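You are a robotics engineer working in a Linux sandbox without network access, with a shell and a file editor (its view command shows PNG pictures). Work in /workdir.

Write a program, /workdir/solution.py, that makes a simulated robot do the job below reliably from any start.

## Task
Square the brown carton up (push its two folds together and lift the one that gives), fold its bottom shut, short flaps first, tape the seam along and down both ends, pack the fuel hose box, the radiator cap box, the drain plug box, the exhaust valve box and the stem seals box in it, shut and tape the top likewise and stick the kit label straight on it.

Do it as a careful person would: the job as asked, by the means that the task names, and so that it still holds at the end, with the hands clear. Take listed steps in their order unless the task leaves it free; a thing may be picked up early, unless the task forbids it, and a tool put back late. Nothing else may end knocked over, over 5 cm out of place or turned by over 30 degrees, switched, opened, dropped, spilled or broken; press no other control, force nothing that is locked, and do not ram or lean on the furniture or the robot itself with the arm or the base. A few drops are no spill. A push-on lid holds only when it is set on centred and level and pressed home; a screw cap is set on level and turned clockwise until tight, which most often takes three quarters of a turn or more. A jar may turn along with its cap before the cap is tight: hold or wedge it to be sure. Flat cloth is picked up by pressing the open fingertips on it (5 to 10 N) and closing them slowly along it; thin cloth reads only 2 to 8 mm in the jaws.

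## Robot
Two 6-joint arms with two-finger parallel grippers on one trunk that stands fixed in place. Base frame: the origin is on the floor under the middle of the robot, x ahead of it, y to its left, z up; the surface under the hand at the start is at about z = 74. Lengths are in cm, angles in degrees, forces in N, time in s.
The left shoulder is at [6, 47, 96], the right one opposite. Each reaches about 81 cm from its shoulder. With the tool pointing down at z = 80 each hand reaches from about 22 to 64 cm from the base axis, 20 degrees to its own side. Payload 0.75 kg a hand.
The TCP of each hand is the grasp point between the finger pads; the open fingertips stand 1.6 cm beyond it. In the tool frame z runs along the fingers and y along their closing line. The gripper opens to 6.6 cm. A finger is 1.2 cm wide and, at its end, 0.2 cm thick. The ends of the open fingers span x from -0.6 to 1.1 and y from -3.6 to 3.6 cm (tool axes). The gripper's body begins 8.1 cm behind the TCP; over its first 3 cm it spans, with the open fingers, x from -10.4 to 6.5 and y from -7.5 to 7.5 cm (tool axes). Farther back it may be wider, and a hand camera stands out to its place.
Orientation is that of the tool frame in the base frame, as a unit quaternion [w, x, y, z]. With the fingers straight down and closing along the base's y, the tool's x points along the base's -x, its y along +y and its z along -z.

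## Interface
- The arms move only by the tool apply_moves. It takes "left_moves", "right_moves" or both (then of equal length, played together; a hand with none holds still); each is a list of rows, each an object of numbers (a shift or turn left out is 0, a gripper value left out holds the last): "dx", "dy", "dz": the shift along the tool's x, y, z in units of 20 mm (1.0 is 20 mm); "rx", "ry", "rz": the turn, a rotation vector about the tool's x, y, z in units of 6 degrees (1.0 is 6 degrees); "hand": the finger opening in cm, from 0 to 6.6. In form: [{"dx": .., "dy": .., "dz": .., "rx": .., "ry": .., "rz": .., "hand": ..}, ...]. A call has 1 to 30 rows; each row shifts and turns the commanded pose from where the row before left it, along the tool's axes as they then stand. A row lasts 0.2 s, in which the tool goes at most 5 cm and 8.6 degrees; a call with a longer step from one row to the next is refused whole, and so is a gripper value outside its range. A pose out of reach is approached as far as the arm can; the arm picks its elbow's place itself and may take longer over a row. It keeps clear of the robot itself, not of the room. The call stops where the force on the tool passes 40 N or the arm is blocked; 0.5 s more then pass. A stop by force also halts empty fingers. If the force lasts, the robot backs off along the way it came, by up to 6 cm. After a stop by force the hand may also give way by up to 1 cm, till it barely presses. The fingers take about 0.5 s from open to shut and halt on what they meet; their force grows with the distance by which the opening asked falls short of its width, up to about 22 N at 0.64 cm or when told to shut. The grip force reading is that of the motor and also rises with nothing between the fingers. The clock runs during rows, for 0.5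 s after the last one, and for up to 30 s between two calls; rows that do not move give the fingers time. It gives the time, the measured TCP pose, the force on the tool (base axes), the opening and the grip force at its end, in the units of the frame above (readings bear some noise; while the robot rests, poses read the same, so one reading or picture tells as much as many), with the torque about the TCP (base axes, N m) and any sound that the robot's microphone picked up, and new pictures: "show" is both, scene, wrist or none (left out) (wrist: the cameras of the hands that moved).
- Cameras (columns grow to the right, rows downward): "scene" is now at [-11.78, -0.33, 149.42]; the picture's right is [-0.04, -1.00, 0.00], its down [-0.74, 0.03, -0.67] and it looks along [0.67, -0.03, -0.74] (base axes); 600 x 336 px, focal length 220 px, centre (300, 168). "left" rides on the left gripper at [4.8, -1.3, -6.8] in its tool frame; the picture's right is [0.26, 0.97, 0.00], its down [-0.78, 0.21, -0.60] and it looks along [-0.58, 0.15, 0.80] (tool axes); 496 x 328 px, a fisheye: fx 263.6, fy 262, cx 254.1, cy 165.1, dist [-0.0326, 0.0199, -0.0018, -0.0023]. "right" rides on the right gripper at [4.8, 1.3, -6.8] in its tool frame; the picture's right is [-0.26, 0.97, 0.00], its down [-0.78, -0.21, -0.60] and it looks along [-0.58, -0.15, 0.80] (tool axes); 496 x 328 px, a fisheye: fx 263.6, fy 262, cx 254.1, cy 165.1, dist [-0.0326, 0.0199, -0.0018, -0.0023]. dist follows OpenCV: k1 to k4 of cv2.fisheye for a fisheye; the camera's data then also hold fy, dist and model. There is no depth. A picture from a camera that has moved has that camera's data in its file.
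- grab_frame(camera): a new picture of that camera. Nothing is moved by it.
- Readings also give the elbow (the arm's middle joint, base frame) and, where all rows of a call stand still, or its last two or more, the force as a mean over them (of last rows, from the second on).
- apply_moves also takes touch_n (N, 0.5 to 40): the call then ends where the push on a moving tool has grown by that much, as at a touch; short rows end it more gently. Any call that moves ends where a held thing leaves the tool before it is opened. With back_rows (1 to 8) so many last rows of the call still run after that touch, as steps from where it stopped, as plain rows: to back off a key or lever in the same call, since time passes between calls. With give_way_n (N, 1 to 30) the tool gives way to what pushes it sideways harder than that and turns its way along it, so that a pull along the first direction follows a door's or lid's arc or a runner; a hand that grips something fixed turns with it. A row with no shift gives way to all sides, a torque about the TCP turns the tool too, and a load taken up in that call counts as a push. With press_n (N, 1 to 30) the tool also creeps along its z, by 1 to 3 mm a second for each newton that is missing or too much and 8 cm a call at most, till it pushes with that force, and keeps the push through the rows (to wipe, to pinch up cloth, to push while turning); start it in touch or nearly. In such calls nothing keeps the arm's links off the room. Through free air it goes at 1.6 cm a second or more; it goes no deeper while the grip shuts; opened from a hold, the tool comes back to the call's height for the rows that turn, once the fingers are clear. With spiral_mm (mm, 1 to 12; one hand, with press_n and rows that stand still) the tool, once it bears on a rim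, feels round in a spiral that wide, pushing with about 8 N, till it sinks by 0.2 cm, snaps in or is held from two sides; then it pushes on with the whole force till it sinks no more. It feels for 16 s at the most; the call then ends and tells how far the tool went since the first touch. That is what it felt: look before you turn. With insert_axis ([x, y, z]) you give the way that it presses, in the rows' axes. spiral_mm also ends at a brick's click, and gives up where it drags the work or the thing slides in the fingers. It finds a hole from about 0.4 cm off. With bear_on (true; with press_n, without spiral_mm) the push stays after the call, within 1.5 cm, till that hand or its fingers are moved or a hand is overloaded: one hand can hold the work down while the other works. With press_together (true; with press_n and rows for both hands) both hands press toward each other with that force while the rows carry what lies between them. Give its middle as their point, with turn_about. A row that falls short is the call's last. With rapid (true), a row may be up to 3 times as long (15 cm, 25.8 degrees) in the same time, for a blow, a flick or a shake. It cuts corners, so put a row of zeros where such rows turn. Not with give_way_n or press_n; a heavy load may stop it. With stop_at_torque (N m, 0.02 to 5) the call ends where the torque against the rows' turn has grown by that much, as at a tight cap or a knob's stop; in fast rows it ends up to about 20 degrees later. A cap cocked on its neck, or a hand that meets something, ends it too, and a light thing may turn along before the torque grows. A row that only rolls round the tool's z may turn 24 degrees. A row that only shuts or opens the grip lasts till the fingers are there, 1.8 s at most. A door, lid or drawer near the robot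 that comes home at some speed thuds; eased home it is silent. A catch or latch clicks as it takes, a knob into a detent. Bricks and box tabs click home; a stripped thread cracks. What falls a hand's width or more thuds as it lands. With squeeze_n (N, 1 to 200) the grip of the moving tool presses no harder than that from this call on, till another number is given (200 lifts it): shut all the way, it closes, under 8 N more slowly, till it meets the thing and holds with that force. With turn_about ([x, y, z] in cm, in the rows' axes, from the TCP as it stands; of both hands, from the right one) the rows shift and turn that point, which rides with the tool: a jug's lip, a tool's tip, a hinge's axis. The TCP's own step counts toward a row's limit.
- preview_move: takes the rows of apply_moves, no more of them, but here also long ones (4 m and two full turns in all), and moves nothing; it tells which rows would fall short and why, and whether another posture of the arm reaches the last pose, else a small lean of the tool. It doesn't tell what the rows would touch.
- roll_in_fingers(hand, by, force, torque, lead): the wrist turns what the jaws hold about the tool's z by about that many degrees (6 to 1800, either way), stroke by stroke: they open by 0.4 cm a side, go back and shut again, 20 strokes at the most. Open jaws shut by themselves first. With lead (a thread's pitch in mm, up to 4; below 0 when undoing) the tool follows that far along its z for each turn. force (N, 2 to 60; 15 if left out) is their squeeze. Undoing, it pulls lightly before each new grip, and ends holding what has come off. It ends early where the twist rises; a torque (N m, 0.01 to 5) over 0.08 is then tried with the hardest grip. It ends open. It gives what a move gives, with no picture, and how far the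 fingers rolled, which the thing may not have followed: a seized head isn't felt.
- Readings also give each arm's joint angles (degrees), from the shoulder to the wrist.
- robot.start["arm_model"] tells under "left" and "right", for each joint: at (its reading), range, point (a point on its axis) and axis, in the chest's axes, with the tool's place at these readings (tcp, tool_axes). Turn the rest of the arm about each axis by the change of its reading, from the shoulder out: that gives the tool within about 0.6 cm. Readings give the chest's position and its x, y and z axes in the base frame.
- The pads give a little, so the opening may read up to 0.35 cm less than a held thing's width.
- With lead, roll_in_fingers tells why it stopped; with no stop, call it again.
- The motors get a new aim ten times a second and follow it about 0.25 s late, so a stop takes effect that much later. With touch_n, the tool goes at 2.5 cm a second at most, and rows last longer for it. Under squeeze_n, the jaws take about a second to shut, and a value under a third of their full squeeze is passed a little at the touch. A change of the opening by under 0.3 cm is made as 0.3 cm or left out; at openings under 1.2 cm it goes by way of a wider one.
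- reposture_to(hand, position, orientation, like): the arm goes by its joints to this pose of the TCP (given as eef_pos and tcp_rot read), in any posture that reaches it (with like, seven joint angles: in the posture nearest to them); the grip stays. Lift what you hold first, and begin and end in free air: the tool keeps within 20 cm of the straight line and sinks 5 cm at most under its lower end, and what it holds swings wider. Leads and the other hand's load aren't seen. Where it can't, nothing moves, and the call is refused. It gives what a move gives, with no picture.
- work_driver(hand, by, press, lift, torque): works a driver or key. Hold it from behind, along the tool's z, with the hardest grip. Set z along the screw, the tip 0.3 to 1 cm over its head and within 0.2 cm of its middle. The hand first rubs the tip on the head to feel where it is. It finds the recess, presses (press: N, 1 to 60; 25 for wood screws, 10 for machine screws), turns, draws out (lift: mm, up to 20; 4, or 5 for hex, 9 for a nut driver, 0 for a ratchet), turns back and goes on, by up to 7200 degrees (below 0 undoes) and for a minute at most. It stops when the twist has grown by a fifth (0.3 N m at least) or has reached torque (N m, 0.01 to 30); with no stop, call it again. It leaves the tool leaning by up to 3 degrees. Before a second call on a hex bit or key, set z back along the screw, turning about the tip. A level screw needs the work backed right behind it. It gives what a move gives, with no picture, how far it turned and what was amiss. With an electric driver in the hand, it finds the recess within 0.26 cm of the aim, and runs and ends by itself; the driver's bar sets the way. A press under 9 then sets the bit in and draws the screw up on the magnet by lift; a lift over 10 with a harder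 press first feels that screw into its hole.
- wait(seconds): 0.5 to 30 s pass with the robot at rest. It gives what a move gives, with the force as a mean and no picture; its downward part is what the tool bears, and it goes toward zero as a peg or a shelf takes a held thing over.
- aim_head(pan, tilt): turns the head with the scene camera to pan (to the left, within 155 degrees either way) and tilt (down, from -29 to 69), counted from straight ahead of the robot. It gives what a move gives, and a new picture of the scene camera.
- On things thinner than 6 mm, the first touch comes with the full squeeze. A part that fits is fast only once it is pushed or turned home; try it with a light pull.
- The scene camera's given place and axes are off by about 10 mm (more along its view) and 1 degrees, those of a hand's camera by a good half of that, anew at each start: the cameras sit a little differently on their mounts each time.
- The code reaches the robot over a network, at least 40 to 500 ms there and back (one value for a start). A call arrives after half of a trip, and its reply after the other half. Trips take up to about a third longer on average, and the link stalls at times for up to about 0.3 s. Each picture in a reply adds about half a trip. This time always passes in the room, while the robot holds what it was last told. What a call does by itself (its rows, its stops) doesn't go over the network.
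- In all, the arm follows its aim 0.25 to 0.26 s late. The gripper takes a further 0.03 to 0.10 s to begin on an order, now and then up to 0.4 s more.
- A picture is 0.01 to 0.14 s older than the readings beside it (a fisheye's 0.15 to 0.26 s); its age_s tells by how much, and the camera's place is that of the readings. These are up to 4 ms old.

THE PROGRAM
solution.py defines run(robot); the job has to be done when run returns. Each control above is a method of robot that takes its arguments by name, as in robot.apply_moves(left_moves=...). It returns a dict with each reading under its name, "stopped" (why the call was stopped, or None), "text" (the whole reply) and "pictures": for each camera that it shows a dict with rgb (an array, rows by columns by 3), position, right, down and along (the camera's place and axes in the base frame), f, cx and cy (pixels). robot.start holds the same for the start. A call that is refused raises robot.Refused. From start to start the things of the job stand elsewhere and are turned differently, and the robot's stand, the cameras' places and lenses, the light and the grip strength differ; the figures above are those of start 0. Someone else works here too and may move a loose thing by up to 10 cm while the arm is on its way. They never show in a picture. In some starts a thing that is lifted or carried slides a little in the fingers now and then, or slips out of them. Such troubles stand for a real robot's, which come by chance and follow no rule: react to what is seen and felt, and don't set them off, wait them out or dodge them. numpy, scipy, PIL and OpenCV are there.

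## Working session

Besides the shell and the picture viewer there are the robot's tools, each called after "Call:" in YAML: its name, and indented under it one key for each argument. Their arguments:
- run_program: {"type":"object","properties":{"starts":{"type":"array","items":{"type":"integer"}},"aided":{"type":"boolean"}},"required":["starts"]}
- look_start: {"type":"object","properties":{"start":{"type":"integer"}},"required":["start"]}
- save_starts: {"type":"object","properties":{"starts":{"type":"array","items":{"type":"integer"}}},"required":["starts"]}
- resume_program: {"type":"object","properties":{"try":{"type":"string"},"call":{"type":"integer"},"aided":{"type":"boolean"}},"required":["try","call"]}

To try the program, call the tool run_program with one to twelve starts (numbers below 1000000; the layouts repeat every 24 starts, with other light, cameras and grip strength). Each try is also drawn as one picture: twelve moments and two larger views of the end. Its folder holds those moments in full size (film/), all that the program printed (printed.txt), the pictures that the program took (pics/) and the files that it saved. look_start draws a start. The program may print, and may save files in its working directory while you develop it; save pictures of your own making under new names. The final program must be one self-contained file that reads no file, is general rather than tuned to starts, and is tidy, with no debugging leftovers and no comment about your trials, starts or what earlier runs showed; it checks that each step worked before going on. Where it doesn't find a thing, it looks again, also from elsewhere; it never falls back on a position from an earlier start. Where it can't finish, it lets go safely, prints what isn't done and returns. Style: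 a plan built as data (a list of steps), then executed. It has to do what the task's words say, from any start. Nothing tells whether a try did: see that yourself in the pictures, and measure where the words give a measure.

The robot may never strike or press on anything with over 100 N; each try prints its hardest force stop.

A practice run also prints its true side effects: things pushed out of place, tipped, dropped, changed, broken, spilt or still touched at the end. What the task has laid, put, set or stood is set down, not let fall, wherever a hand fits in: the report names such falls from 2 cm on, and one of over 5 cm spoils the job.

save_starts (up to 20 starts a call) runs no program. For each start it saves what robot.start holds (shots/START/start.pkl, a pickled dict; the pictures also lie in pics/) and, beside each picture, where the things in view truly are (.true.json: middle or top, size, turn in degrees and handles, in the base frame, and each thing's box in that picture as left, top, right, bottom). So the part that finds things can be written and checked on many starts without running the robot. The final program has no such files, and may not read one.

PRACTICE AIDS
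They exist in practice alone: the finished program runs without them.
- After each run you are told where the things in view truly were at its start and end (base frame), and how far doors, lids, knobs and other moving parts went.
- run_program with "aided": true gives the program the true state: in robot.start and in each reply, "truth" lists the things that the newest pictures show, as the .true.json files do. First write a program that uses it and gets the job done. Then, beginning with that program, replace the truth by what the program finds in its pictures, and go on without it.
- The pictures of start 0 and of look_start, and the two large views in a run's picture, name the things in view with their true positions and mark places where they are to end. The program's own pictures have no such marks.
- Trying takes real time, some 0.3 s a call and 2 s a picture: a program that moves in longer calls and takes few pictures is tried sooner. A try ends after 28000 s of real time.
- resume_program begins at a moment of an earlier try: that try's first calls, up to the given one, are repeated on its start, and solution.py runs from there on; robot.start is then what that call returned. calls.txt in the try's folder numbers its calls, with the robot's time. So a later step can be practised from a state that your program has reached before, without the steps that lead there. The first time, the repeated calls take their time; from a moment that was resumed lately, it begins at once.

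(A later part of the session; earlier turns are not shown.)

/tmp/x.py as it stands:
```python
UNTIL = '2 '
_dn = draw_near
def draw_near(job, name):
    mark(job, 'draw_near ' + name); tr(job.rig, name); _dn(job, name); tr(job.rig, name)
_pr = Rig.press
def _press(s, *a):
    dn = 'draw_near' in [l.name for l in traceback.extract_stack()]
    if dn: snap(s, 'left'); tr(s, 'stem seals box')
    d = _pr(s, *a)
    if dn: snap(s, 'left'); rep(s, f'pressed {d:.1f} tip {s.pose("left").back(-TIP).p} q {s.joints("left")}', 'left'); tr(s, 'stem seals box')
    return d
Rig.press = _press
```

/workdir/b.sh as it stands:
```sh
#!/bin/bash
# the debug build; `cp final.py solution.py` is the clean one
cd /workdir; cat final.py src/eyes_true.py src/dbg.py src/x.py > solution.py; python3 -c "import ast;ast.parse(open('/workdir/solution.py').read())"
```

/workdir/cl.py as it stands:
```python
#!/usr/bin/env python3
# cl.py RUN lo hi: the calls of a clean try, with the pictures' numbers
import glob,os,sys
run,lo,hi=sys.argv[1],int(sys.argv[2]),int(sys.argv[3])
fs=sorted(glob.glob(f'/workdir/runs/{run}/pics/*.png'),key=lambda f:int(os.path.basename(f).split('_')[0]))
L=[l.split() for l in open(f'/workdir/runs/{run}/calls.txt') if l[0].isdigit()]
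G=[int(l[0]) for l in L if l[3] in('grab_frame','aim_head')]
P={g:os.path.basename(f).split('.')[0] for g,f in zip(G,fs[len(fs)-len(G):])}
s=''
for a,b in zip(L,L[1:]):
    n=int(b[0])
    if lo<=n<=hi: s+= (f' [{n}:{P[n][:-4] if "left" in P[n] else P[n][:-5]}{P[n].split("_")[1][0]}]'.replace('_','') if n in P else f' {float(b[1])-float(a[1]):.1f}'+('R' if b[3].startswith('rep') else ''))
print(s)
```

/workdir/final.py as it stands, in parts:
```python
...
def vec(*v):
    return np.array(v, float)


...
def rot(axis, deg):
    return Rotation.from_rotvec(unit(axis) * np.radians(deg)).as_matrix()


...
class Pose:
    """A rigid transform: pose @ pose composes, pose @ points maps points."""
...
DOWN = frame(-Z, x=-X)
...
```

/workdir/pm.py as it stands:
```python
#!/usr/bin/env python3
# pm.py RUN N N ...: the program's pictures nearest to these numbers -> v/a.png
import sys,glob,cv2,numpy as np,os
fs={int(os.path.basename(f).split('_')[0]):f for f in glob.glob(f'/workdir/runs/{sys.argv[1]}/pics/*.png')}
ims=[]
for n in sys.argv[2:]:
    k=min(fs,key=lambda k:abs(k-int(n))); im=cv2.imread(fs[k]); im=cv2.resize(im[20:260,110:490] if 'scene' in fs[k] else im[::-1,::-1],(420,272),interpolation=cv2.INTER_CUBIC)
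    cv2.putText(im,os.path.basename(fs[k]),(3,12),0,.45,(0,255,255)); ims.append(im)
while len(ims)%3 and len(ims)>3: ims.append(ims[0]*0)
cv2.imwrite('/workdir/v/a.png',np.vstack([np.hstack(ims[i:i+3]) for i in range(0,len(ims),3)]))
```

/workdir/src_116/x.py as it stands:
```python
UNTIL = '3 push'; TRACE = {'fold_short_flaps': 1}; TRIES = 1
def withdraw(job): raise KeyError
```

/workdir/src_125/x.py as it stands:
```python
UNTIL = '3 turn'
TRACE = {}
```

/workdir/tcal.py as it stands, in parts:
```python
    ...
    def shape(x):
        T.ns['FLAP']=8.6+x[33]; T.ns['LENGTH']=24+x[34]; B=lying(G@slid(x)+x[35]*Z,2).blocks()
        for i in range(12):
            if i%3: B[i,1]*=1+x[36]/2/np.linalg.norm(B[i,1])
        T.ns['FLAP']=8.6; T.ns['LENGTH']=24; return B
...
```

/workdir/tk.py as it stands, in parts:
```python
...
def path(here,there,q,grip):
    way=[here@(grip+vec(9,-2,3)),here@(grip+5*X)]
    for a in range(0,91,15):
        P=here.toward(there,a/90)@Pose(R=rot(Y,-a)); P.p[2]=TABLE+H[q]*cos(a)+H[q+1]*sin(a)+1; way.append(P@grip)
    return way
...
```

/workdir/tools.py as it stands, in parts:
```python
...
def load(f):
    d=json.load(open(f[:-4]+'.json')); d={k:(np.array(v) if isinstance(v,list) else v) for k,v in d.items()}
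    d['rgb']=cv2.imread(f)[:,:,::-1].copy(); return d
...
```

View /workdir/v/a.png

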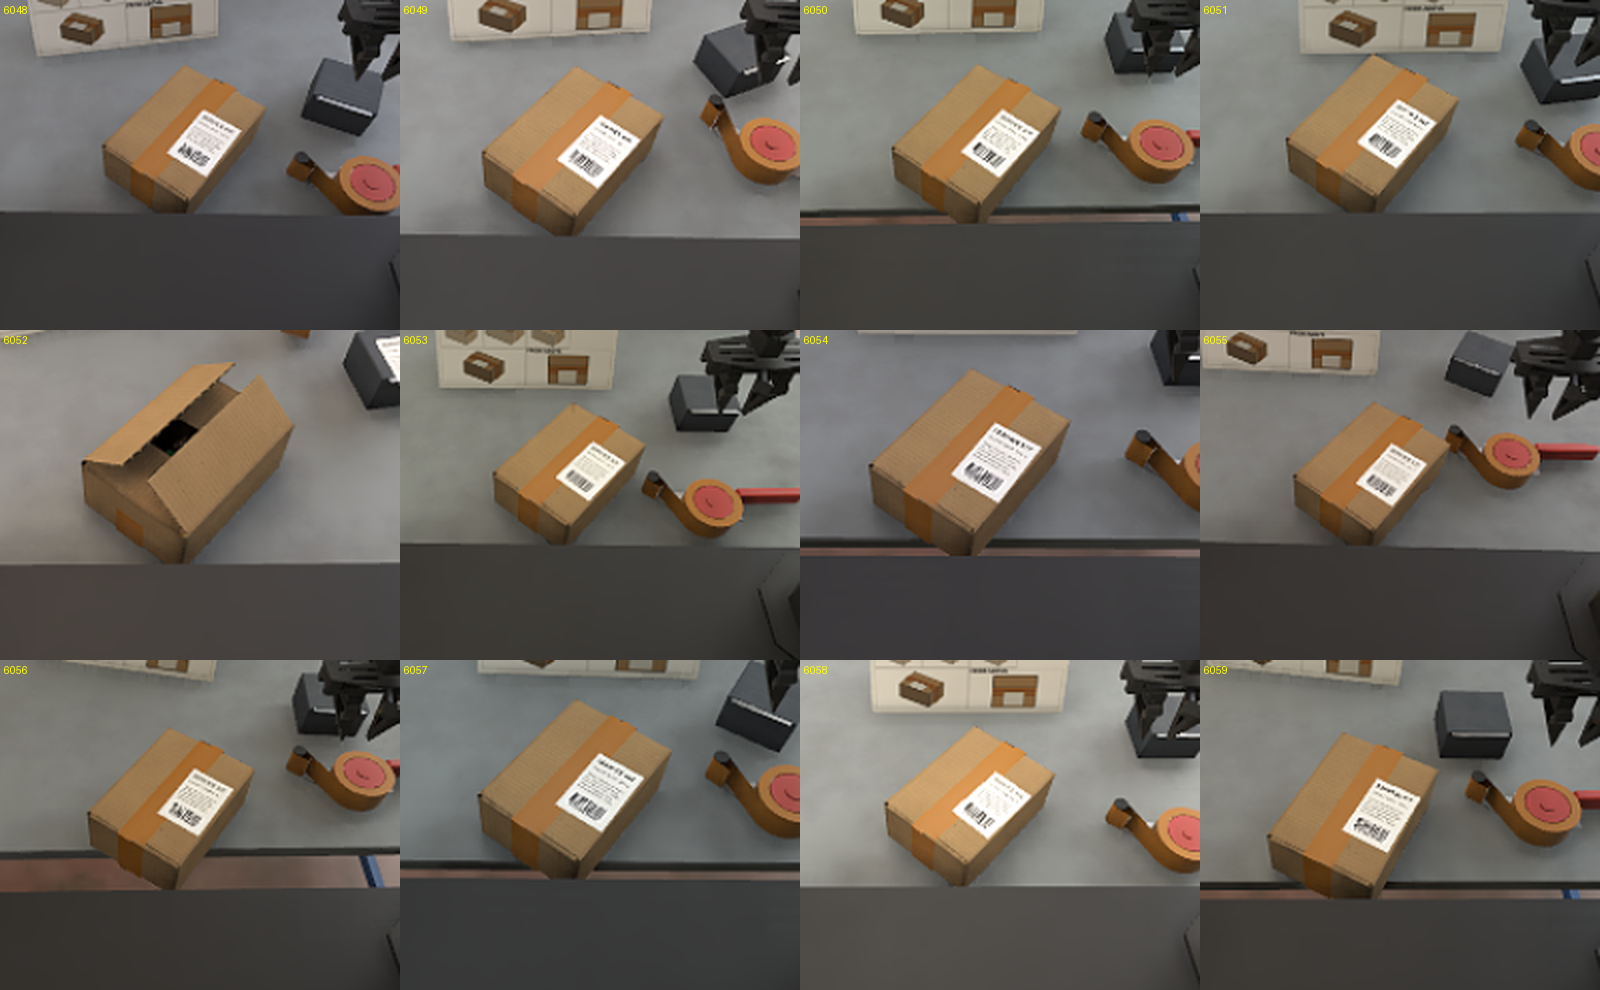

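```bash
cd /workdir && ./cl.py 170_start6052 455 520
```

```text
 4.0 6.2 4.0 1.0 [459:489s] 7.3 2.2 1.0 1.0 4.5 [465:495s] 7.7 [467:497r] 3.3 1.4 4.7 6.6 1.8 [473:503r] [474:504s] [475:505s] 2.3 0.8R 0.8R 0.8R 0.8R 1.0 2.6 1.0 2.6 4.9 5.4 [487:517s] [488:518s] [489:519s] 8.4 0.9 2.6 1.0 [494:524s] 7.3 2.2 1.0 1.0 4.4 [500:530s] 7.7 [502:532r] 5.1 [504:534s] [505:535s] [506:536s] [507:537s] [508:538s] [509:539s] [510:540s] 0.9R 0.9R 1.0 2.6 1.0 2.6 4.6 4.4 [519:549s] [520:550s]
```

```bash
cd /workdir && sed -n 1621,1668p final.py; echo ...; sed -n '/^def lay_gun_down/,/^def check_tape/p' final.py; echo ...; sed -n '/    def gun(self/,/    def label(self/p' final.py; sed -n '/^class Job/,/    def see_carton/p' final.py; grep -n "^GAZES" final.py
```

```text
def take_gun(job):
    """Picks the tape gun up by its handle and brings it, upright, to the carton's far end."""
    rig = job.rig
    for _ in range(4):
        grip = job.gun @ gun_grip(55)
        rig.swing_to('right', grip.back(10) + 8 * Z, grip.back(7), grip={'right': OPEN})
        seen = job.eyes.near_gun(job.gun)
        if seen and seen.gap(job.gun)[0] < 4:
            job.gun, grip = seen, seen @ gun_grip(55)
            rig.move({'right': [grip.back(5), grip]}, speed=3)
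            rig.grip({'right': 0}, squeeze_n=200)
            rig.load['right'] = 1
            with suppress(Slip):
                rig.move({'right': grip + 20 * Z}, speed=5)
            if holds_gun(rig):
                job.hold = gun_grip(46)
                at_carton = rolling(deck(job.carton), (-18, 0, 4), -10) @ job.hold
                return rig.swing_to('right', at_carton, spin=25)
            rig.load['right'] = 0
        rig.move({'right': swing('right', rig.aim['right'] + 5 * Z, PARKED['right'])}, grip={'right': OPEN})
        job.see_gun()
    raise Trouble('the tape gun could not be picked up')


def sight_gun(job):
    """Sees how the gun now sits in the hand, and where the carton is."""
    require(holds_gun(job.rig), 'the tape gun slipped out of the hand')
    job.hold = job.eyes.held_gun(job.hold)
    job.carton = job.eyes.slid_carton(job.carton)
    require(near(job.hold, gun_grip(46), 2.4, 22), 'the tape gun has slid in the hand')


def sight_roller(job, point, inward):
    """Where the roller is that presses on the face through a point; the touch tells its distance from the head."""
    job.carton = job.eyes.slid_carton(job.carton)
    top = deck(job.carton)
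    roller = (job.rig.pose('right') @ job.eyes.held_gun(job.hold).inv()).p
    sight, normal = roller - job.eyes.head, top.R @ inward
    return roller + sight * ((top @ point - roller) @ normal) / (sight @ normal)


def carry_gun(job, *stages):
    """Moves the gun over the seam, through stages (x, z, lean) in the deck's axes."""
    way = [rolling(deck(job.carton), (x, 0, z), lean) @ job.hold for x, z, lean in stages]
    job.rig.move({'right': way}, speed=7, spin=25)

...
def lay_gun_down(job):
    """Lays the tape gun back where it was found."""
    rig = job.rig
    grip = job.gun_home @ Pose(job.hold.p, gun_grip(55).R)
    rig.swing_to('right', grip + 20 * Z, grip + 8 * Z, speed=12, spin=25)
    rig.lower('right', grip, 0.5)
    rig.load['right'] = 0
    rig.grip({'right': OPEN})
    rig.move({'right': [grip.back(8)] + swing('right', grip.back(10) + 8 * Z, PARKED['right'])})
    job.see_gun()
    rig.move({'right': READY['right']}, speed=22)


def gun_is_home(job):
    job.see_gun()
    return near(job.gun @ HUB, job.gun_home @ HUB, 3.5, 15)


def put_gun_back(job):
    """Returns the tape gun to its place if it came to lie elsewhere."""
    rig = job.rig
    if not gun_is_home(job):
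        take_gun(job)
        rig.move({'right': [rig.aim['right'] + 6 * Z, beside_carton(job)]})
        sight_gun(job)
        lay_gun_down(job)
        require(gun_is_home(job), 'the tape gun is not in its place')


def is_taped(job):
    """Whether tape runs along the whole upper seam and down both ends; notes where it doesn't."""
    rig, top = job.rig, deck(job.see_carton())
    job.bare = set(TAPE_RUNS)
    if min(job.carton.upper('long')) > 70:
        rig.swing_to('right', top @ Pose([-21, 9, 6], rot(Z, -30) @ DOWN), rest=2)
        shares = {'far end': job.eyes.taped('right', top, *TAPE_RUNS['far end'])}
        rig.swing_to('right', READY['right'])
        shares |= {name: job.eyes.taped('scene', top, *TAPE_RUNS[name]) for name in ('seam', 'near end')}
        enough = dict.fromkeys(shares, 0.8 if job.tapings < 2 else 0.5) | {'seam': 0.8}
        job.bare = {name for name in shares if shares[name] < enough[name]}
    return not job.bare


def check_tape(job):
...
    def gun(self):
        """The pose of the lying tape gun."""
        view = self.view()
        spots = grid((15, 72), (-80, 10), TABLE + 2.9, 1)
        spots = spots[view.at(spots, cv2.blur(GUN_RED.like(view.rgb), (5, 5))) > 0.2]
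        middle = Pose(-HANDLE[0, 0])
        guess, _ = locate(view, placed(middle, GUN), GUN_RED, spots, range(0, 360, 5))
        pose, match = find([view], GUN, GUN_RED, guess @ middle, LEVEL)
        return pose if match > 0.3 else None

    def near_gun(self, guess):
        """The same, by the right hand's camera."""
        pose, match = find([self.view('right')], GUN, GUN_RED, guess, LEVEL, CLOSE)
        return pose if match > 0.3 else None

    def held_gun(self, hold):
        """The right hand's pose in the axes of the gun that it holds, from a guess at it."""
        hand = self.rig.pose('right')
        views = [self.view('right'), self.view()]
        jaws, _ = best(find(views, placed(hold.inv(), GUN), GUN_RED, hand @ Pose(R=rot(Y, droop)),
                            (1, 0.3, 1, 2, 8, 2), CLOSE) for droop in (0, 15, -15))
        hub, _ = find(views[1:], placed(HUB.inv(), LOADED_GUN), RED_OR_TAPE, jaws @ hold.inv() @ HUB,
                      (0.8, 0.8, 4, 14, 4, 4), (4, 3, 3, 2, 2, 1.5, 1))
        return HUB @ hub.inv() @ hand

    def label(self):
class Job:
    """The robot and what it knows about the things on the table."""

    def __init__(self, robot):
        self.rig = Rig(robot)
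        self.boxes = dict.fromkeys(BOXES)   # the poses of those not yet packed
        self.eyes = self.carton = self.gun = self.label = None
        self.site = self.bench = self.gun_home = None
        self.outcomes = []                  # how the carton may have come out of its last handling
        self.taken_at = None                # where the left hand took the box that it holds
        self.hold = None                    # the right hand's pose in the axes of the gun that it holds
        self.has_label = False
        self.bare = set(TAPE_RUNS)          # the stretches of the upper seam that lack tape
        self.tapings = 0                    # how often that seam has been taped

    def turn_head(self, gaze):
        self.rig.robot.aim_head(pan=gaze[0], tilt=gaze[1])

    def glance(self, look):
        """What look() finds with the head, which turns elsewhere if need be."""
        found = look()
        for gaze in GAZES[1:]:
            if not found:
                self.turn_head(gaze)
                found = look()
                self.turn_head(GAZES[0])
        return found

    def search(self, what, look):
        found = self.glance(look)
        require(found, f'{what} cannot be seen')
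        return found

    def missing_boxes(self):
        """Looks for the unpacked boxes, with the head and then with the left hand; names those not seen."""
        rig, found = self.rig, {}

        def look(camera='scene'):
            found.update(self.eyes.boxes(list(self.boxes), camera) | found)
            return len(found) == len(self.boxes)
        if not self.glance(look):
            for pose in OVER_BOXES:
                rig.swing_to('left', pose, rest=2)
                if look('left'):
                    break
            rig.swing_to('left', PARKED['left'])
        self.boxes.update(found)
        return [name for name in self.boxes if name not in found]

    def see_boxes(self):
        missing = self.missing_boxes()
        require(not missing, f'the {" and the ".join(missing)} cannot be seen')

    def see_gun(self):
        self.gun = self.search('the tape gun', self.eyes.gun)

    def see_label(self):
        self.label = self.search('the label', self.eyes.label)

    def see_carton(self):
953:GAZES = [(0, 57), (20, 62), (-20, 52)]
```

```bash
cd /workdir && ./pm.py 170_start6052 497 503 504 517 532 534; ls runs/170_start6052/film | tr '\n' ' '
```

```text
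00_0s.png 01_1032s.png 02_1170s.png 03_1239s.png 04_1308s.png 05_1331s.png 06_1364s.png 07_1381s.png 08_1434s.png 09_1449s.png 10_1452s.png 11_1483s.png 
```

View /workdir/v/a.png

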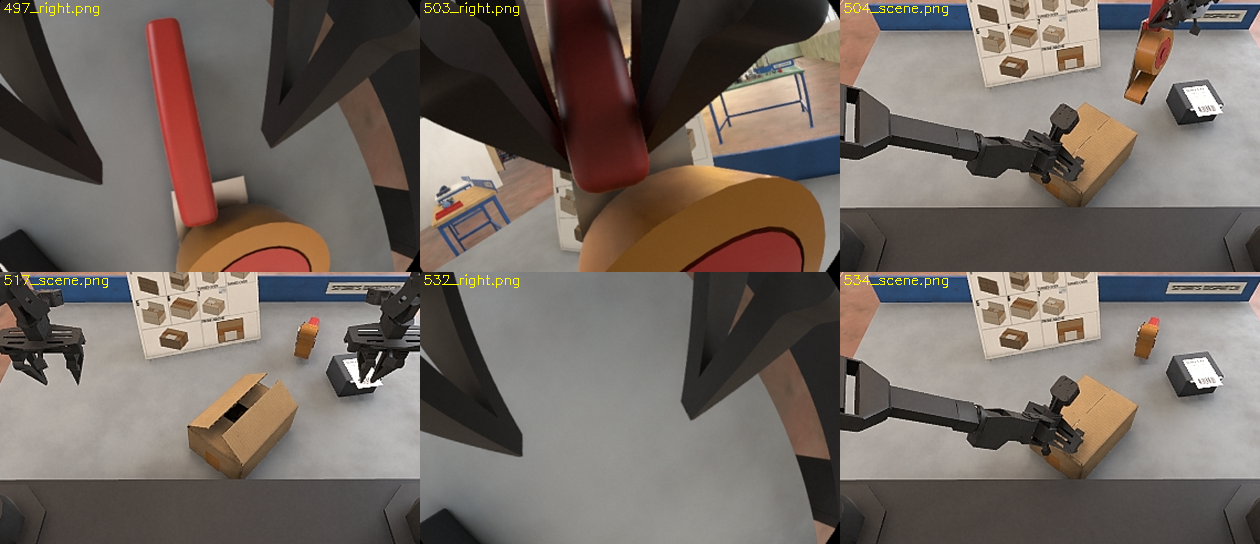

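```bash
cd /workdir && cat src/peek.py; cp src/peek.py src/x.py; ./b.sh; sed -n '/^def brace/,/^def lay_gun_down/p' final.py; grep -H -i "slipped out\|slid in" runs/1[1-7]*/printed.txt | grep -i "tape\|gun" | sed 's/printed.txt://' | cut -c6-140
```

```text
def run(robot):
    spy = Spy(robot); rig = Rig(spy); s = robot.start
    for h in HANDS: print(h, s[h + '_eef_pos'], rig.pose(h).R[:, 2].round(2).tolist(), 'F', s[h + '_force'], 'w', s[h + '_gripper_width'], rig.joints(h))
    snap(rig, 'scene', 'left', 'right'); c = true_carton(rig); print(cstr(c)); top = deck(c).inv()
    for h in HANDS: print(h, 'tip', top @ rig.pose(h).back(-TIP).p)
    for n, t in truth(rig).items():
        if n in BOXES: print(n, top @ np.array(t['centre']), t['yaw'], t['tilt'])
    print(' ' * 3000)
def brace(job, shift):
    """Leans the left hand's hold on the carton along the seam, against the roller's push."""
    job.rig.move({'left': job.rig.aim['left'] + shift * deck(job.carton).R[:, 0]}, speed=4)


def hold_beside_seam(job, y=-6, tilt=45):
    """Moves the left hand off the seam, to hold the carton by one flap; held upright, its pads grip the card."""
    rig, top = job.rig, deck(job.carton)
    beside = tip_at([0, y, 0], leaning(Y, tilt))
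    turn = rig.aim['left'].gap(top @ beside)[1]
    if turn > 15:
        around = [top @ astride_seam(-9, 4), top @ (beside + vec(3, -5, 4))] if turn > 45 else []
        rig.move({'left': [rig.aim['left'] + 6 * Z, *around, top @ beside + 3 * Z]}, speed=10, grip={'left': 3})
        rig.press(lambda depth: {'left': top @ beside + -depth * Z}, 1, 3.5, 2.6)


def stroke(job, way, inward, lean, strain, lead=0):
    """Rolls the gun along a way in the deck's axes; every 2 cm of tape that stick are heard to rip off the roll."""
    rig, way = job.rig, np.array(way, float)
    rig.move({'right': rolling(deck(job.carton), way[0] - 2 * inward, lean) @ job.hold}, speed=5, spin=25)
    sight_gun(job)
    first, drift = deck(job.carton), lead * unit(way[0] - way[1])

    def gun(point, depth):
        top = deck(job.carton)
        depth += inward @ (top.inv() @ first.p)
        return {'right': rolling(top, point - drift + inward * depth, lean) @ job.hold}

    def miss(point):
        off = deck(job.carton).inv() @ sight_roller(job, point, inward) - point
        return np.clip(off - inward * (off @ inward), -1.5, 1.5)
    for _ in range(3):
        rig.move(gun(way[0], -1.2), speed=5, spin=25)
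        depth = rig.press(partial(gun, way[0]), 1, 4, strain)
        require(rig.lag('right') @ first.R @ inward < -strain / 3, 'the roller does not meet the carton')
        off = miss(way[0])
        drift += off
        if abs(off @ Y) < 0.8:
            break
    for leg, (start, end) in enumerate(zip(way, way[1:])):
        if leg:
            hold_beside_seam(job)
        rips = []
        for harder in (0, 0.3, 0.6):
            if harder:
                rig.move(gun(start, depth + harder), speed=3)
            if harder or leg:
                drift += 0.6 * miss(start)
            rig.move(gun(start, depth + harder), speed=3)
            rig.move(gun(end, depth + harder), speed=1.6)
            rips.append(rig.heard.count('rip'))
            if rips[-1] >= round(np.linalg.norm(end - start) / 2):
                break
        require(any(rips), 'the tape does not stick')
    rig.move(gun(way[-1], -1.5), speed=5)


def tape_far_end(job):
    """Rolls the tape up the far wall."""
    if 'far end' in job.bare:
        sight_gun(job)
        carry_gun(job, (-17, 2, -15), (-16, -3, -25))
        brace(job, -1)
        stroke(job, [(-ROLLER_AT_WALL, 0, z) for z in (-4.9, -0.9)], X, -33, 1.5)
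        carry_gun(job, (-14, 3, -20))
        brace(job, 1)


def tape_along_seam(job):
    """Rolls the tape along the seam, toward the robot."""
    if 'seam' in job.bare:
        lead = 0.8 if job.carton.end == 'bottom' else 0
        stroke(job, [(x, 0, ROLLER) for x in (-11, -3, 3, 11)], -Z, 8, 1.4, lead)


def tape_near_end(job):
    """Rolls the tape down the near wall and draws the gun away from it."""
    if 'near end' in job.bare:
        hold_beside_seam(job)
        carry_gun(job, (14.5, 4, 15), (15, 3, 55))
        hold_beside_seam(job, -3.5, 20)
        sight_gun(job)
        brace(job, 1.5)
        stroke(job, [(ROLLER_AT_WALL, 0, z) for z in (-0.9, -4.7)], -X, 55, 1)
        brace(job, -1.5)
        carry_gun(job, (18, -3, 35), (24, 1, 20), (22, 10, 0))


def tear_tape_off(job):
    """Takes the gun clear of the carton and lets go of the flaps."""
    rig, clear = job.rig, beside_carton(job)
    above = rig.aim['right'] + max(0, clear.p[2] - 3 - rig.aim['right'].p[2]) * Z
    rig.move({'right': [above, above + 7 * deck(job.carton).R[:, 1], clear]})
    job.hold = job.eyes.held_gun(job.hold)
    rig.move({'left': [rig.aim['left'] + 6 * Z, READY['left']]})


def lay_gun_down(job):
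112_start4/TROUBLE take_gun:1282 the held thing slipped out
119_start22/TROUBLE take_gun:1334 the held thing slipped out
123_start1/TROUBLE tape_far_end:1465 sight_gun:1392 the tape gun has slid in the hand
126_start2032/TROUBLE take_gun:1403 the held thing slipped out
126_start2032/TROUBLE take_gun:1403 the held thing slipped out
131_start2027/TROUBLE lay_gun_down:1555 the held thing slipped out
134_start5000/Trouble trying to shut and tape its bottom: the held thing slipped out.
161_start6046/Trouble trying to shut and tape its top: the held thing slipped out.
170_start6052/Trouble trying to shut and tape its top: the held thing slipped out.
```

Call:
resume_program:
  try: "170_start6052"
  call: 487
  aided: true

```text
start 6052: the program ran to its end; ended at 985 s after 3 calls; force stops 0; side effects: none; picture: runs/171_start6052/film.png
truly, at the start (base frame, cm): brown carton middle [47.0, 1.6, 74.2], turned -106.0 degrees; fuel hose box middle [49.8, 21.7, 76.0], turned 117.0 degrees; brown carton inside top [42.7, 2.8, 82.8], turned -106.0 degrees; radiator cap box middle [39.6, 21.4, 76.0], turned 63.0 degrees; drain plug box middle [28.7, 20.7, 75.3], turned 23.0 degrees; exhaust valve box middle [53.4, 35.7, 75.4], turned 96.0 degrees; stem seals box middle [42.4, 34.3, 75.1], turned 178.0 degrees; kit label middle [53.3, -44.9, 81.5], turned -81.0 degrees; brown carton back bottom flap middle [33.4, -12.2, 75.2], turned to 0.0 degrees (shut 90.0, open 0.0); brown carton back wall middle [42.4, -14.7, 75.2], turned to 178.0 degrees (shut 90.0, open 0.0); brown carton front bottom flap middle [38.0, 4.2, 74.2], turned to 0.0 degrees (shut 90.0, open 0.0); brown carton left bottom flap middle [39.3, 7.5, 74.9], turned to 0.0 degrees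 (shut 90.0, open 0.0); brown carton back top flap middle [51.4, -17.3, 75.2], turned to 0.0 degrees (shut 90.0, open 0.0); brown carton left wall middle [48.0, 5.0, 74.9], turned to 2.0 degrees (shut 90.0, open 0.0); brown carton front top flap middle [56.0, -0.9, 74.2], turned to 0.0 degrees (shut 90.0, open 0.0); brown carton left top flap middle [56.6, 2.6, 74.9], turned to 0.0 degrees (shut 90.0, open 0.0)
truly, at the end (base frame, cm): brown carton middle [40.8, -1.2, 79.2], turned -42.0 degrees; kit label middle [53.3, -44.9, 81.5], turned -81.0 degrees; brown carton back top flap middle [31.9, -11.9, 86.9], turned to 53.4 degrees (shut 90.0, open 0.0); brown carton right top flap middle [41.0, -13.3, 83.3], turned to 98.2 degrees (shut 90.0, open 0.0); brown carton back wall middle [29.6, -14.5, 79.2], turned to 91.8 degrees (shut 90.0, open 0.0); brown carton right wall middle [44.3, -16.0, 79.2], turned to 88.2 degrees (shut 90.0, open 0.0); brown carton front top flap middle [38.5, -3.8, 86.9], turned to 52.9 degrees (shut 90.0, open 0.0); brown carton right bottom flap middle [41.0, -13.2, 74.5], turned to 89.7 degrees (shut 90.0, open 0.0); brown carton left top flap middle [29.4, -2.5, 84.0], turned to 88.8 degrees (shut 90.0, open 0.0); label feeder middle [55.9, -44.5, 77.7], turned -81.0 degrees; brown carton left wall middle [26.1, 0.3, 79.2], turned to 88.2 degrees (shut 90.0, open 0.0); brown carton front bottom flap middle [37.9, -4.5, 74.2], turned to 90.0 degrees (shut 90.0, open 0.0)
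truly, parts that move: brown carton back bottom flap turns from 90 (shut) to 0 (open) degrees: 0 at the start, -5.2 to 90.5 on the way, 90 at the end; brown carton back wall turns from 90 (shut) to 0 (open) degrees: 178 at the start, 67.6 to 178 on the way, 91.8 at the end; brown carton front bottom flap turns from 90 (shut) to 0 (open) degrees: 0 at the start, -1.5 to 90.5 on the way, 90 at the end; brown carton left bottom flap turns from 90 (shut) to 0 (open) degrees: 0 at the start, -10.6 to 165.9 on the way, 89.7 at the end; brown carton back top flap turns from 90 (shut) to 0 (open) degrees: 0 at the start, -61.4 to 90.5 on the way, 53.4 at the end; brown carton left wall turns from 90 (shut) to 0 (open) degrees: 2 at the start, 2 to 112.4 on the way, 88.2 at the end; brown carton front top flap turns from 90 (shut) to 0 (open) degrees: 0 at the start, -59.4 to 90.3 on the way, 52.9 at the end; brown carton left top flap turns from 90 (shut) to 0 (open) degrees: 0 at the start, -63.2 to 96.3 on the way, 88.8 at the end
```

```bash
cd /workdir && cp final.py solution.py; cut -c1-260 runs/171_start6052/printed.txt | uniq
```

```text
left [31.75, 32.38, 101.77] [-0.01, 0.02, -1.0] F [4.1, -2.9, 1.9] w 6.59 [ 30.2 -10.4 109.7  -0.9  82.   27.9]
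right [31.74, -32.0, 102.03] [-0.01, -0.0, -1.0] F [4.1, 2.2, 0.9] w 2.0 [ 30.1 -10.6 109.3   0.2  81.8  28.1]
p [35.2 -7.9 79.2] yaw 138 tilt 0 sq 88 B[f90 r90] T[f53 r98 b53 l89]
left tip [ 29.5 -27.7  15.9]
right tip [-13.5  20.3  16.1]
fuel hose box [ 1.1  1.  -8. ] -131.0 0
radiator cap box [ 7.1  1.1 -5. ] 47.0 0
drain plug box [ 6.9  1.3 -8.3] 47.0 0
exhaust valve box [-4.2  0.9 -8.2] 49.0 0
stem seals box [ 0.5  1.1 -4.9] -132.0 0
                                                                                                                                                                                                                                                                    
```

```bash
cd /workdir && ls runs/134_start5000/film | tr '\n' ' '; cat runs/134_start5000/printed.txt | uniq | cut -c1-150; python3 - <<'E'
import cv2,numpy as np,glob,json
a=cv2.imread(sorted(glob.glob('runs/134_start5000/film/*.png'))[-1]); b=cv2.imread('runs/170_start6052/pics/517_scene.png'); c=cv2.imread(sorted(glob.glob('runs/170_start6052/film/*.png'))[-1])
print(a.shape,b.shape); print(json.load(open('runs/170_start6052/pics/517_scene.json')))
z=cv2.resize(b[50:110,358:418],(360,360),interpolation=cv2.INTER_CUBIC)
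f=lambda a: cv2.resize(a,(int(a.shape[1]*360/a.shape[0]),360))
cv2.imwrite('v/a.png',np.hstack([f(a),f(c),z]))
E
```

```text
00_0s.png 01_304s.png 02_462s.png 03_578s.png 04_609s.png 05_678s.png 06_712s.png 07_731s.png 08_757s.png 09_801s.png 10_805s.png 11_839s.png Trouble trying to shut and tape its bottom: the held thing slipped out.
Trouble trying to shut and tape its bottom: the tape gun cannot be seen.
Not done: shut and tape its bottom; turn it over; pack the drain plug box; pack the exhaust valve box; pack the fuel hose box; pack the radiator cap b
(400, 640, 3) (336, 600, 3)
{'position': [-12.87, 0.0, 148.06], 'right': [0.0009, -1.0, 0.0], 'down': [-0.8379, -0.0007, -0.5458], 'along': [0.5458, 0.0005, -0.8379], 'f': 276.6, 'cx': 300.0, 'cy': 168.0, 'age_s': 0.054}
```

View /workdir/v/a.png

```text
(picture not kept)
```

```bash
cd /workdir && sed -n '/^def fit(/,/^class Eyes/p' final.py
```

```text
def fit(views, shape, spread, stuff, radii=(4, 3, 2, 1.5, 1, 1), cameras=None):
    """The values, within about `spread` of zero, that lay the blocks shape(values) on the pictures' edges.

    Also returns the share of the outline that then lies on an edge. With cameras(values) the views move too.
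    """
    spread = np.asarray(spread, float)
    values, poses = np.zeros(len(spread)), [view.pose for view in views]
    cameras = cameras or (lambda values: poses)
    for radius in radii:
        for view, pose in zip(views, cameras(values)):
            view.pose = pose
        outlines = {n: Outline(view, shape(values)) for n, view in enumerate(views)}
        outlines = {n: outline for n, outline in outlines.items() if len(outline.pixels)}
        if not outlines:
            return values, 0
        offset, clear = np.hstack([outline.edges(stuff, radius) for outline in outlines.values()])
        trials = [(shape(values + step), cameras(values + step)) for step in np.diag(spread / 100)]
        slopes = 100 * np.array([np.hstack([outline.shifts(blocks, moved[n]) for n, outline in outlines.items()])
                                 for blocks, moved in trials])
        step = np.zeros(len(spread))
        for tolerance in radius * vec(3, 2, 1.3, 1, 1):
            weighted = slopes * clear / (1 + ((offset - step @ slopes) / tolerance)**2)**2 / (6 * radius**2)
            step = np.linalg.solve(weighted @ slopes.T + np.eye(len(spread)), weighted @ offset - values / spread)
        values += step * spread
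    return values, np.mean(clear * np.exp(-((offset - step @ slopes) / radius)**2 / 2))


def nudge(values):
    """The motion by three shifts and three turns."""
    return Pose(values[:3], turn_matrix(values[3:6]))


def slid(values):
    """The level motion by two shifts and a turn."""
    return Pose([*values[:2], 0], rot(Z, values[2]))


def find(views, blocks, stuff, guess, spread, radii=(2, 1.5, 1, 1)):
    """The pose of a rigid thing near a guess, and the share of its outline that shows."""
    values, match = fit(views, lambda values: placed(guess @ nudge(values), blocks), spread, stuff, radii)
    return guess @ nudge(values), match


def best(options):
    """Of (thing, score) pairs, the one with the highest score."""
    return max(options, key=lambda option: option[1])


def grid(xs, ys, z, step):
    return np.array([(x, y, z) for x in np.arange(*xs, step) for y in np.arange(*ys, step)])


def locate(view, blocks, stuff, spots, turns):
    """Of these spots and turns about the vertical, the pose in which the blocks best cover the stuff, and how well."""
    like = np.minimum(stuff.like(view.rgb), 1)
    options = [(Pose(), -1)]
    for turn in turns if len(spots) else ():
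        turned = placed(Pose(R=rot(Z, turn)), blocks)
        outline = Outline(view, placed(Pose(spots.mean(0)), turned))
        points, out = outline.points(turned)[~outline.inner], outline.out[~outline.inner] @ view.pose.R.T
        rims = spots[:, None] + points
        scores = sum(view.at(rims - gap * out, like) - view.at(rims + gap * out, like) for gap in (1, 3)).mean(1) / 2
        options.append((Pose(spots[scores.argmax()], rot(Z, turn)), scores.max()))
    return best(options)


# ---------------------------------------------------------------- seeing the things

CARDBOARD, RED_OR_TAPE = Stuff(partial(tint, 34, 9, 0.26)), Stuff(partial(tint, 16, 22, 0.5), True)
GUN_RED, PAPER = Stuff(partial(tint, 0, 9, 0.3), True), Stuff(partial(whiteness, 0.9), True)
BOX_STUFF = {'fuel hose box': Stuff(partial(tint, 125, 40, 0.18)),
             'radiator cap box': Stuff(partial(tint, 213, 15, 0.3)),
             'drain plug box': Stuff(partial(tint, 47, 5, 0.4)),
             'stem seals box': Stuff(partial(tint, 3, 8, 0.3)),
             'exhaust valve box': Stuff(partial(whiteness, 1.1))}
SHADE = 0.65
LEVEL, CLOSE = (1.5, 1.5, 0.15, 0.3, 0.3, 8), (24, 12, 6, 3, 2, 2)


def box_shape(name):
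    """What stands out from the table: of the white box only its top."""
    length, width, height = BOXES[name]
    return block((length, width, 0.1), Pose(height / 2 * Z)) if name == WHITE_BOX else block(BOXES[name])


def like_box(name, rgb):
    """How well colours suit a box with its labels: unlike the table and the other boxes, best its own colour."""
    foreign = np.max([stuff.like(rgb) for other, stuff in BOX_STUFF.items() if other not in (name, WHITE_BOX)], axis=0)
    own, coloured = np.minimum(BOX_STUFF[name].like(rgb), 1), ramp(np.abs(rgb - 1).max(-1), 0.1, 0.25)
    return 0.4 * own + 0.6 * coloured * (1 - foreign)


class Eyes:
```

```bash
cd /workdir && cat > seams.py <<'E'
#!/usr/bin/env python3
# seams.py RUN: the pictures of the last check of the bottom tape (scene, far end) and the top's far end
import sys,glob,json,os,cv2,numpy as np
rows=[]
for d in sorted(glob.glob(f'/workdir/runs/{sys.argv[1]}_*')):
    fs=sorted(glob.glob(d+'/pics/*.png'),key=lambda f:int(os.path.basename(f).split('_')[0]))
    J=[json.load(open(f[:-3]+'json')) for f in fs]
    ck=[i for i,(f,j) in enumerate(zip(fs,J)) if i>20 and 'right' in f and 95<j['position'][2]<110 and abs(j['along'][2]+.8)<.04 and abs(j['right'][2])<.06 and 'scene' in fs[i-1] and j['along'][1]>0.2 and j['along'][0]<0]
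    left=[i for i,f in enumerate(fs) if 'left' in f][-1]
    bot=[i for i in ck if i<left]; top=[i for i in ck if i>left]
    print(d[-4:],len(bot),len(top),end='; ')
    def hand(L): return cv2.resize(cv2.imread(fs[L[-1]])[::-1,::-1],(270,180)) if L else np.zeros((180,270,3),np.uint8)
    s=cv2.resize(cv2.imread(fs[bot[-1]+1])[80:215,250:420],(226,180),interpolation=cv2.INTER_CUBIC) if bot else np.zeros((180,226,3),np.uint8)
    cv2.putText(s,d[-4:],(3,12),0,.45,(0,255,255)); rows.append(np.hstack([s,hand(bot),hand(top)]))
if len(rows)%2: rows.append(rows[0]*0)
cv2.imwrite('/workdir/v/a.png',np.vstack([np.hstack(rows[i:i+2]) for i in range(0,len(rows),2)]))
E
chmod +x seams.py; python3 - <<'E'
from final import *
P=Pose([35,-8,84.3],rot(Z,140))@Pose([-21,9,6],rot(Z,-30)@DOWN)
print(P@vec(4.8,1.3,-6.8),P.R@vec(-.58,-.15,.8))
E
./seams.py 170
```

```text
[ 45.7219411  -33.34809056  97.1       ] [-0.05741779  0.59632474 -0.8       ]
6048 1 1; 6049 1 1; 6050 1 1; 6051 1 1; 6052 1 0; 6053 1 1; 6054 1 1; 6055 1 1; 6056 1 1; 6057 1 1; 6058 1 1; 6059 1 1; 
```

View /workdir/v/a.png

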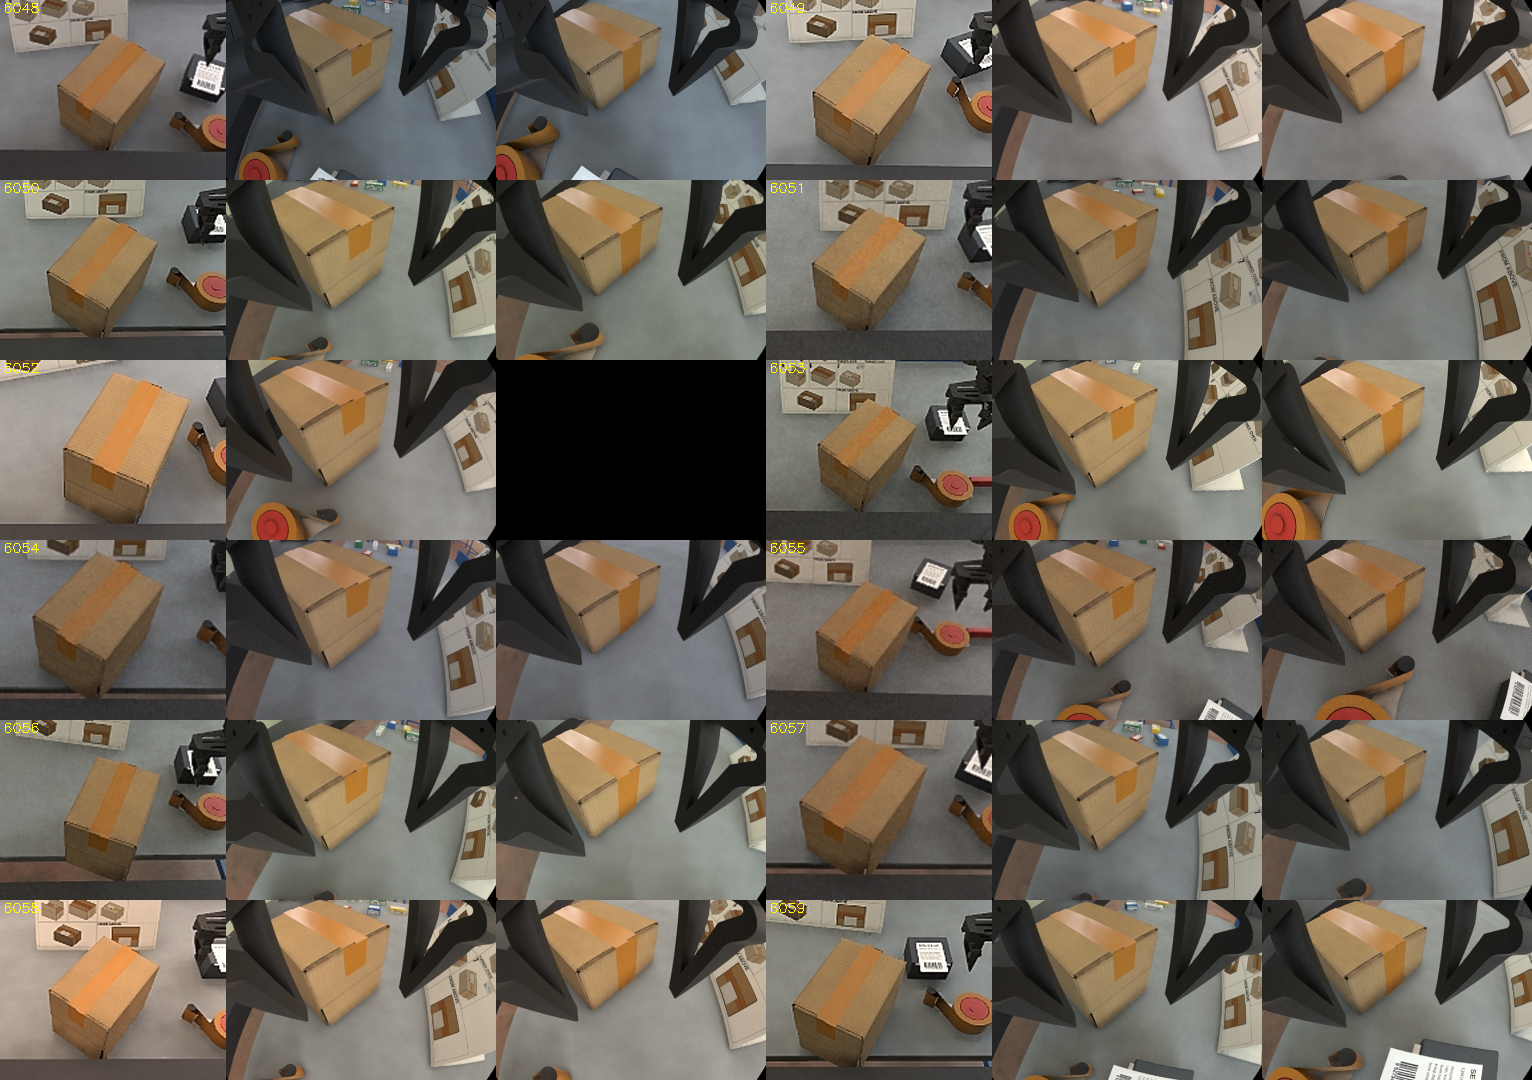

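```bash
cd /workdir && : > src/x.py; cmp final.py solution.py && cmp final.py src_131/final_170.py && echo "clean, same as run 170"
```

```text
clean, same as run 170
```

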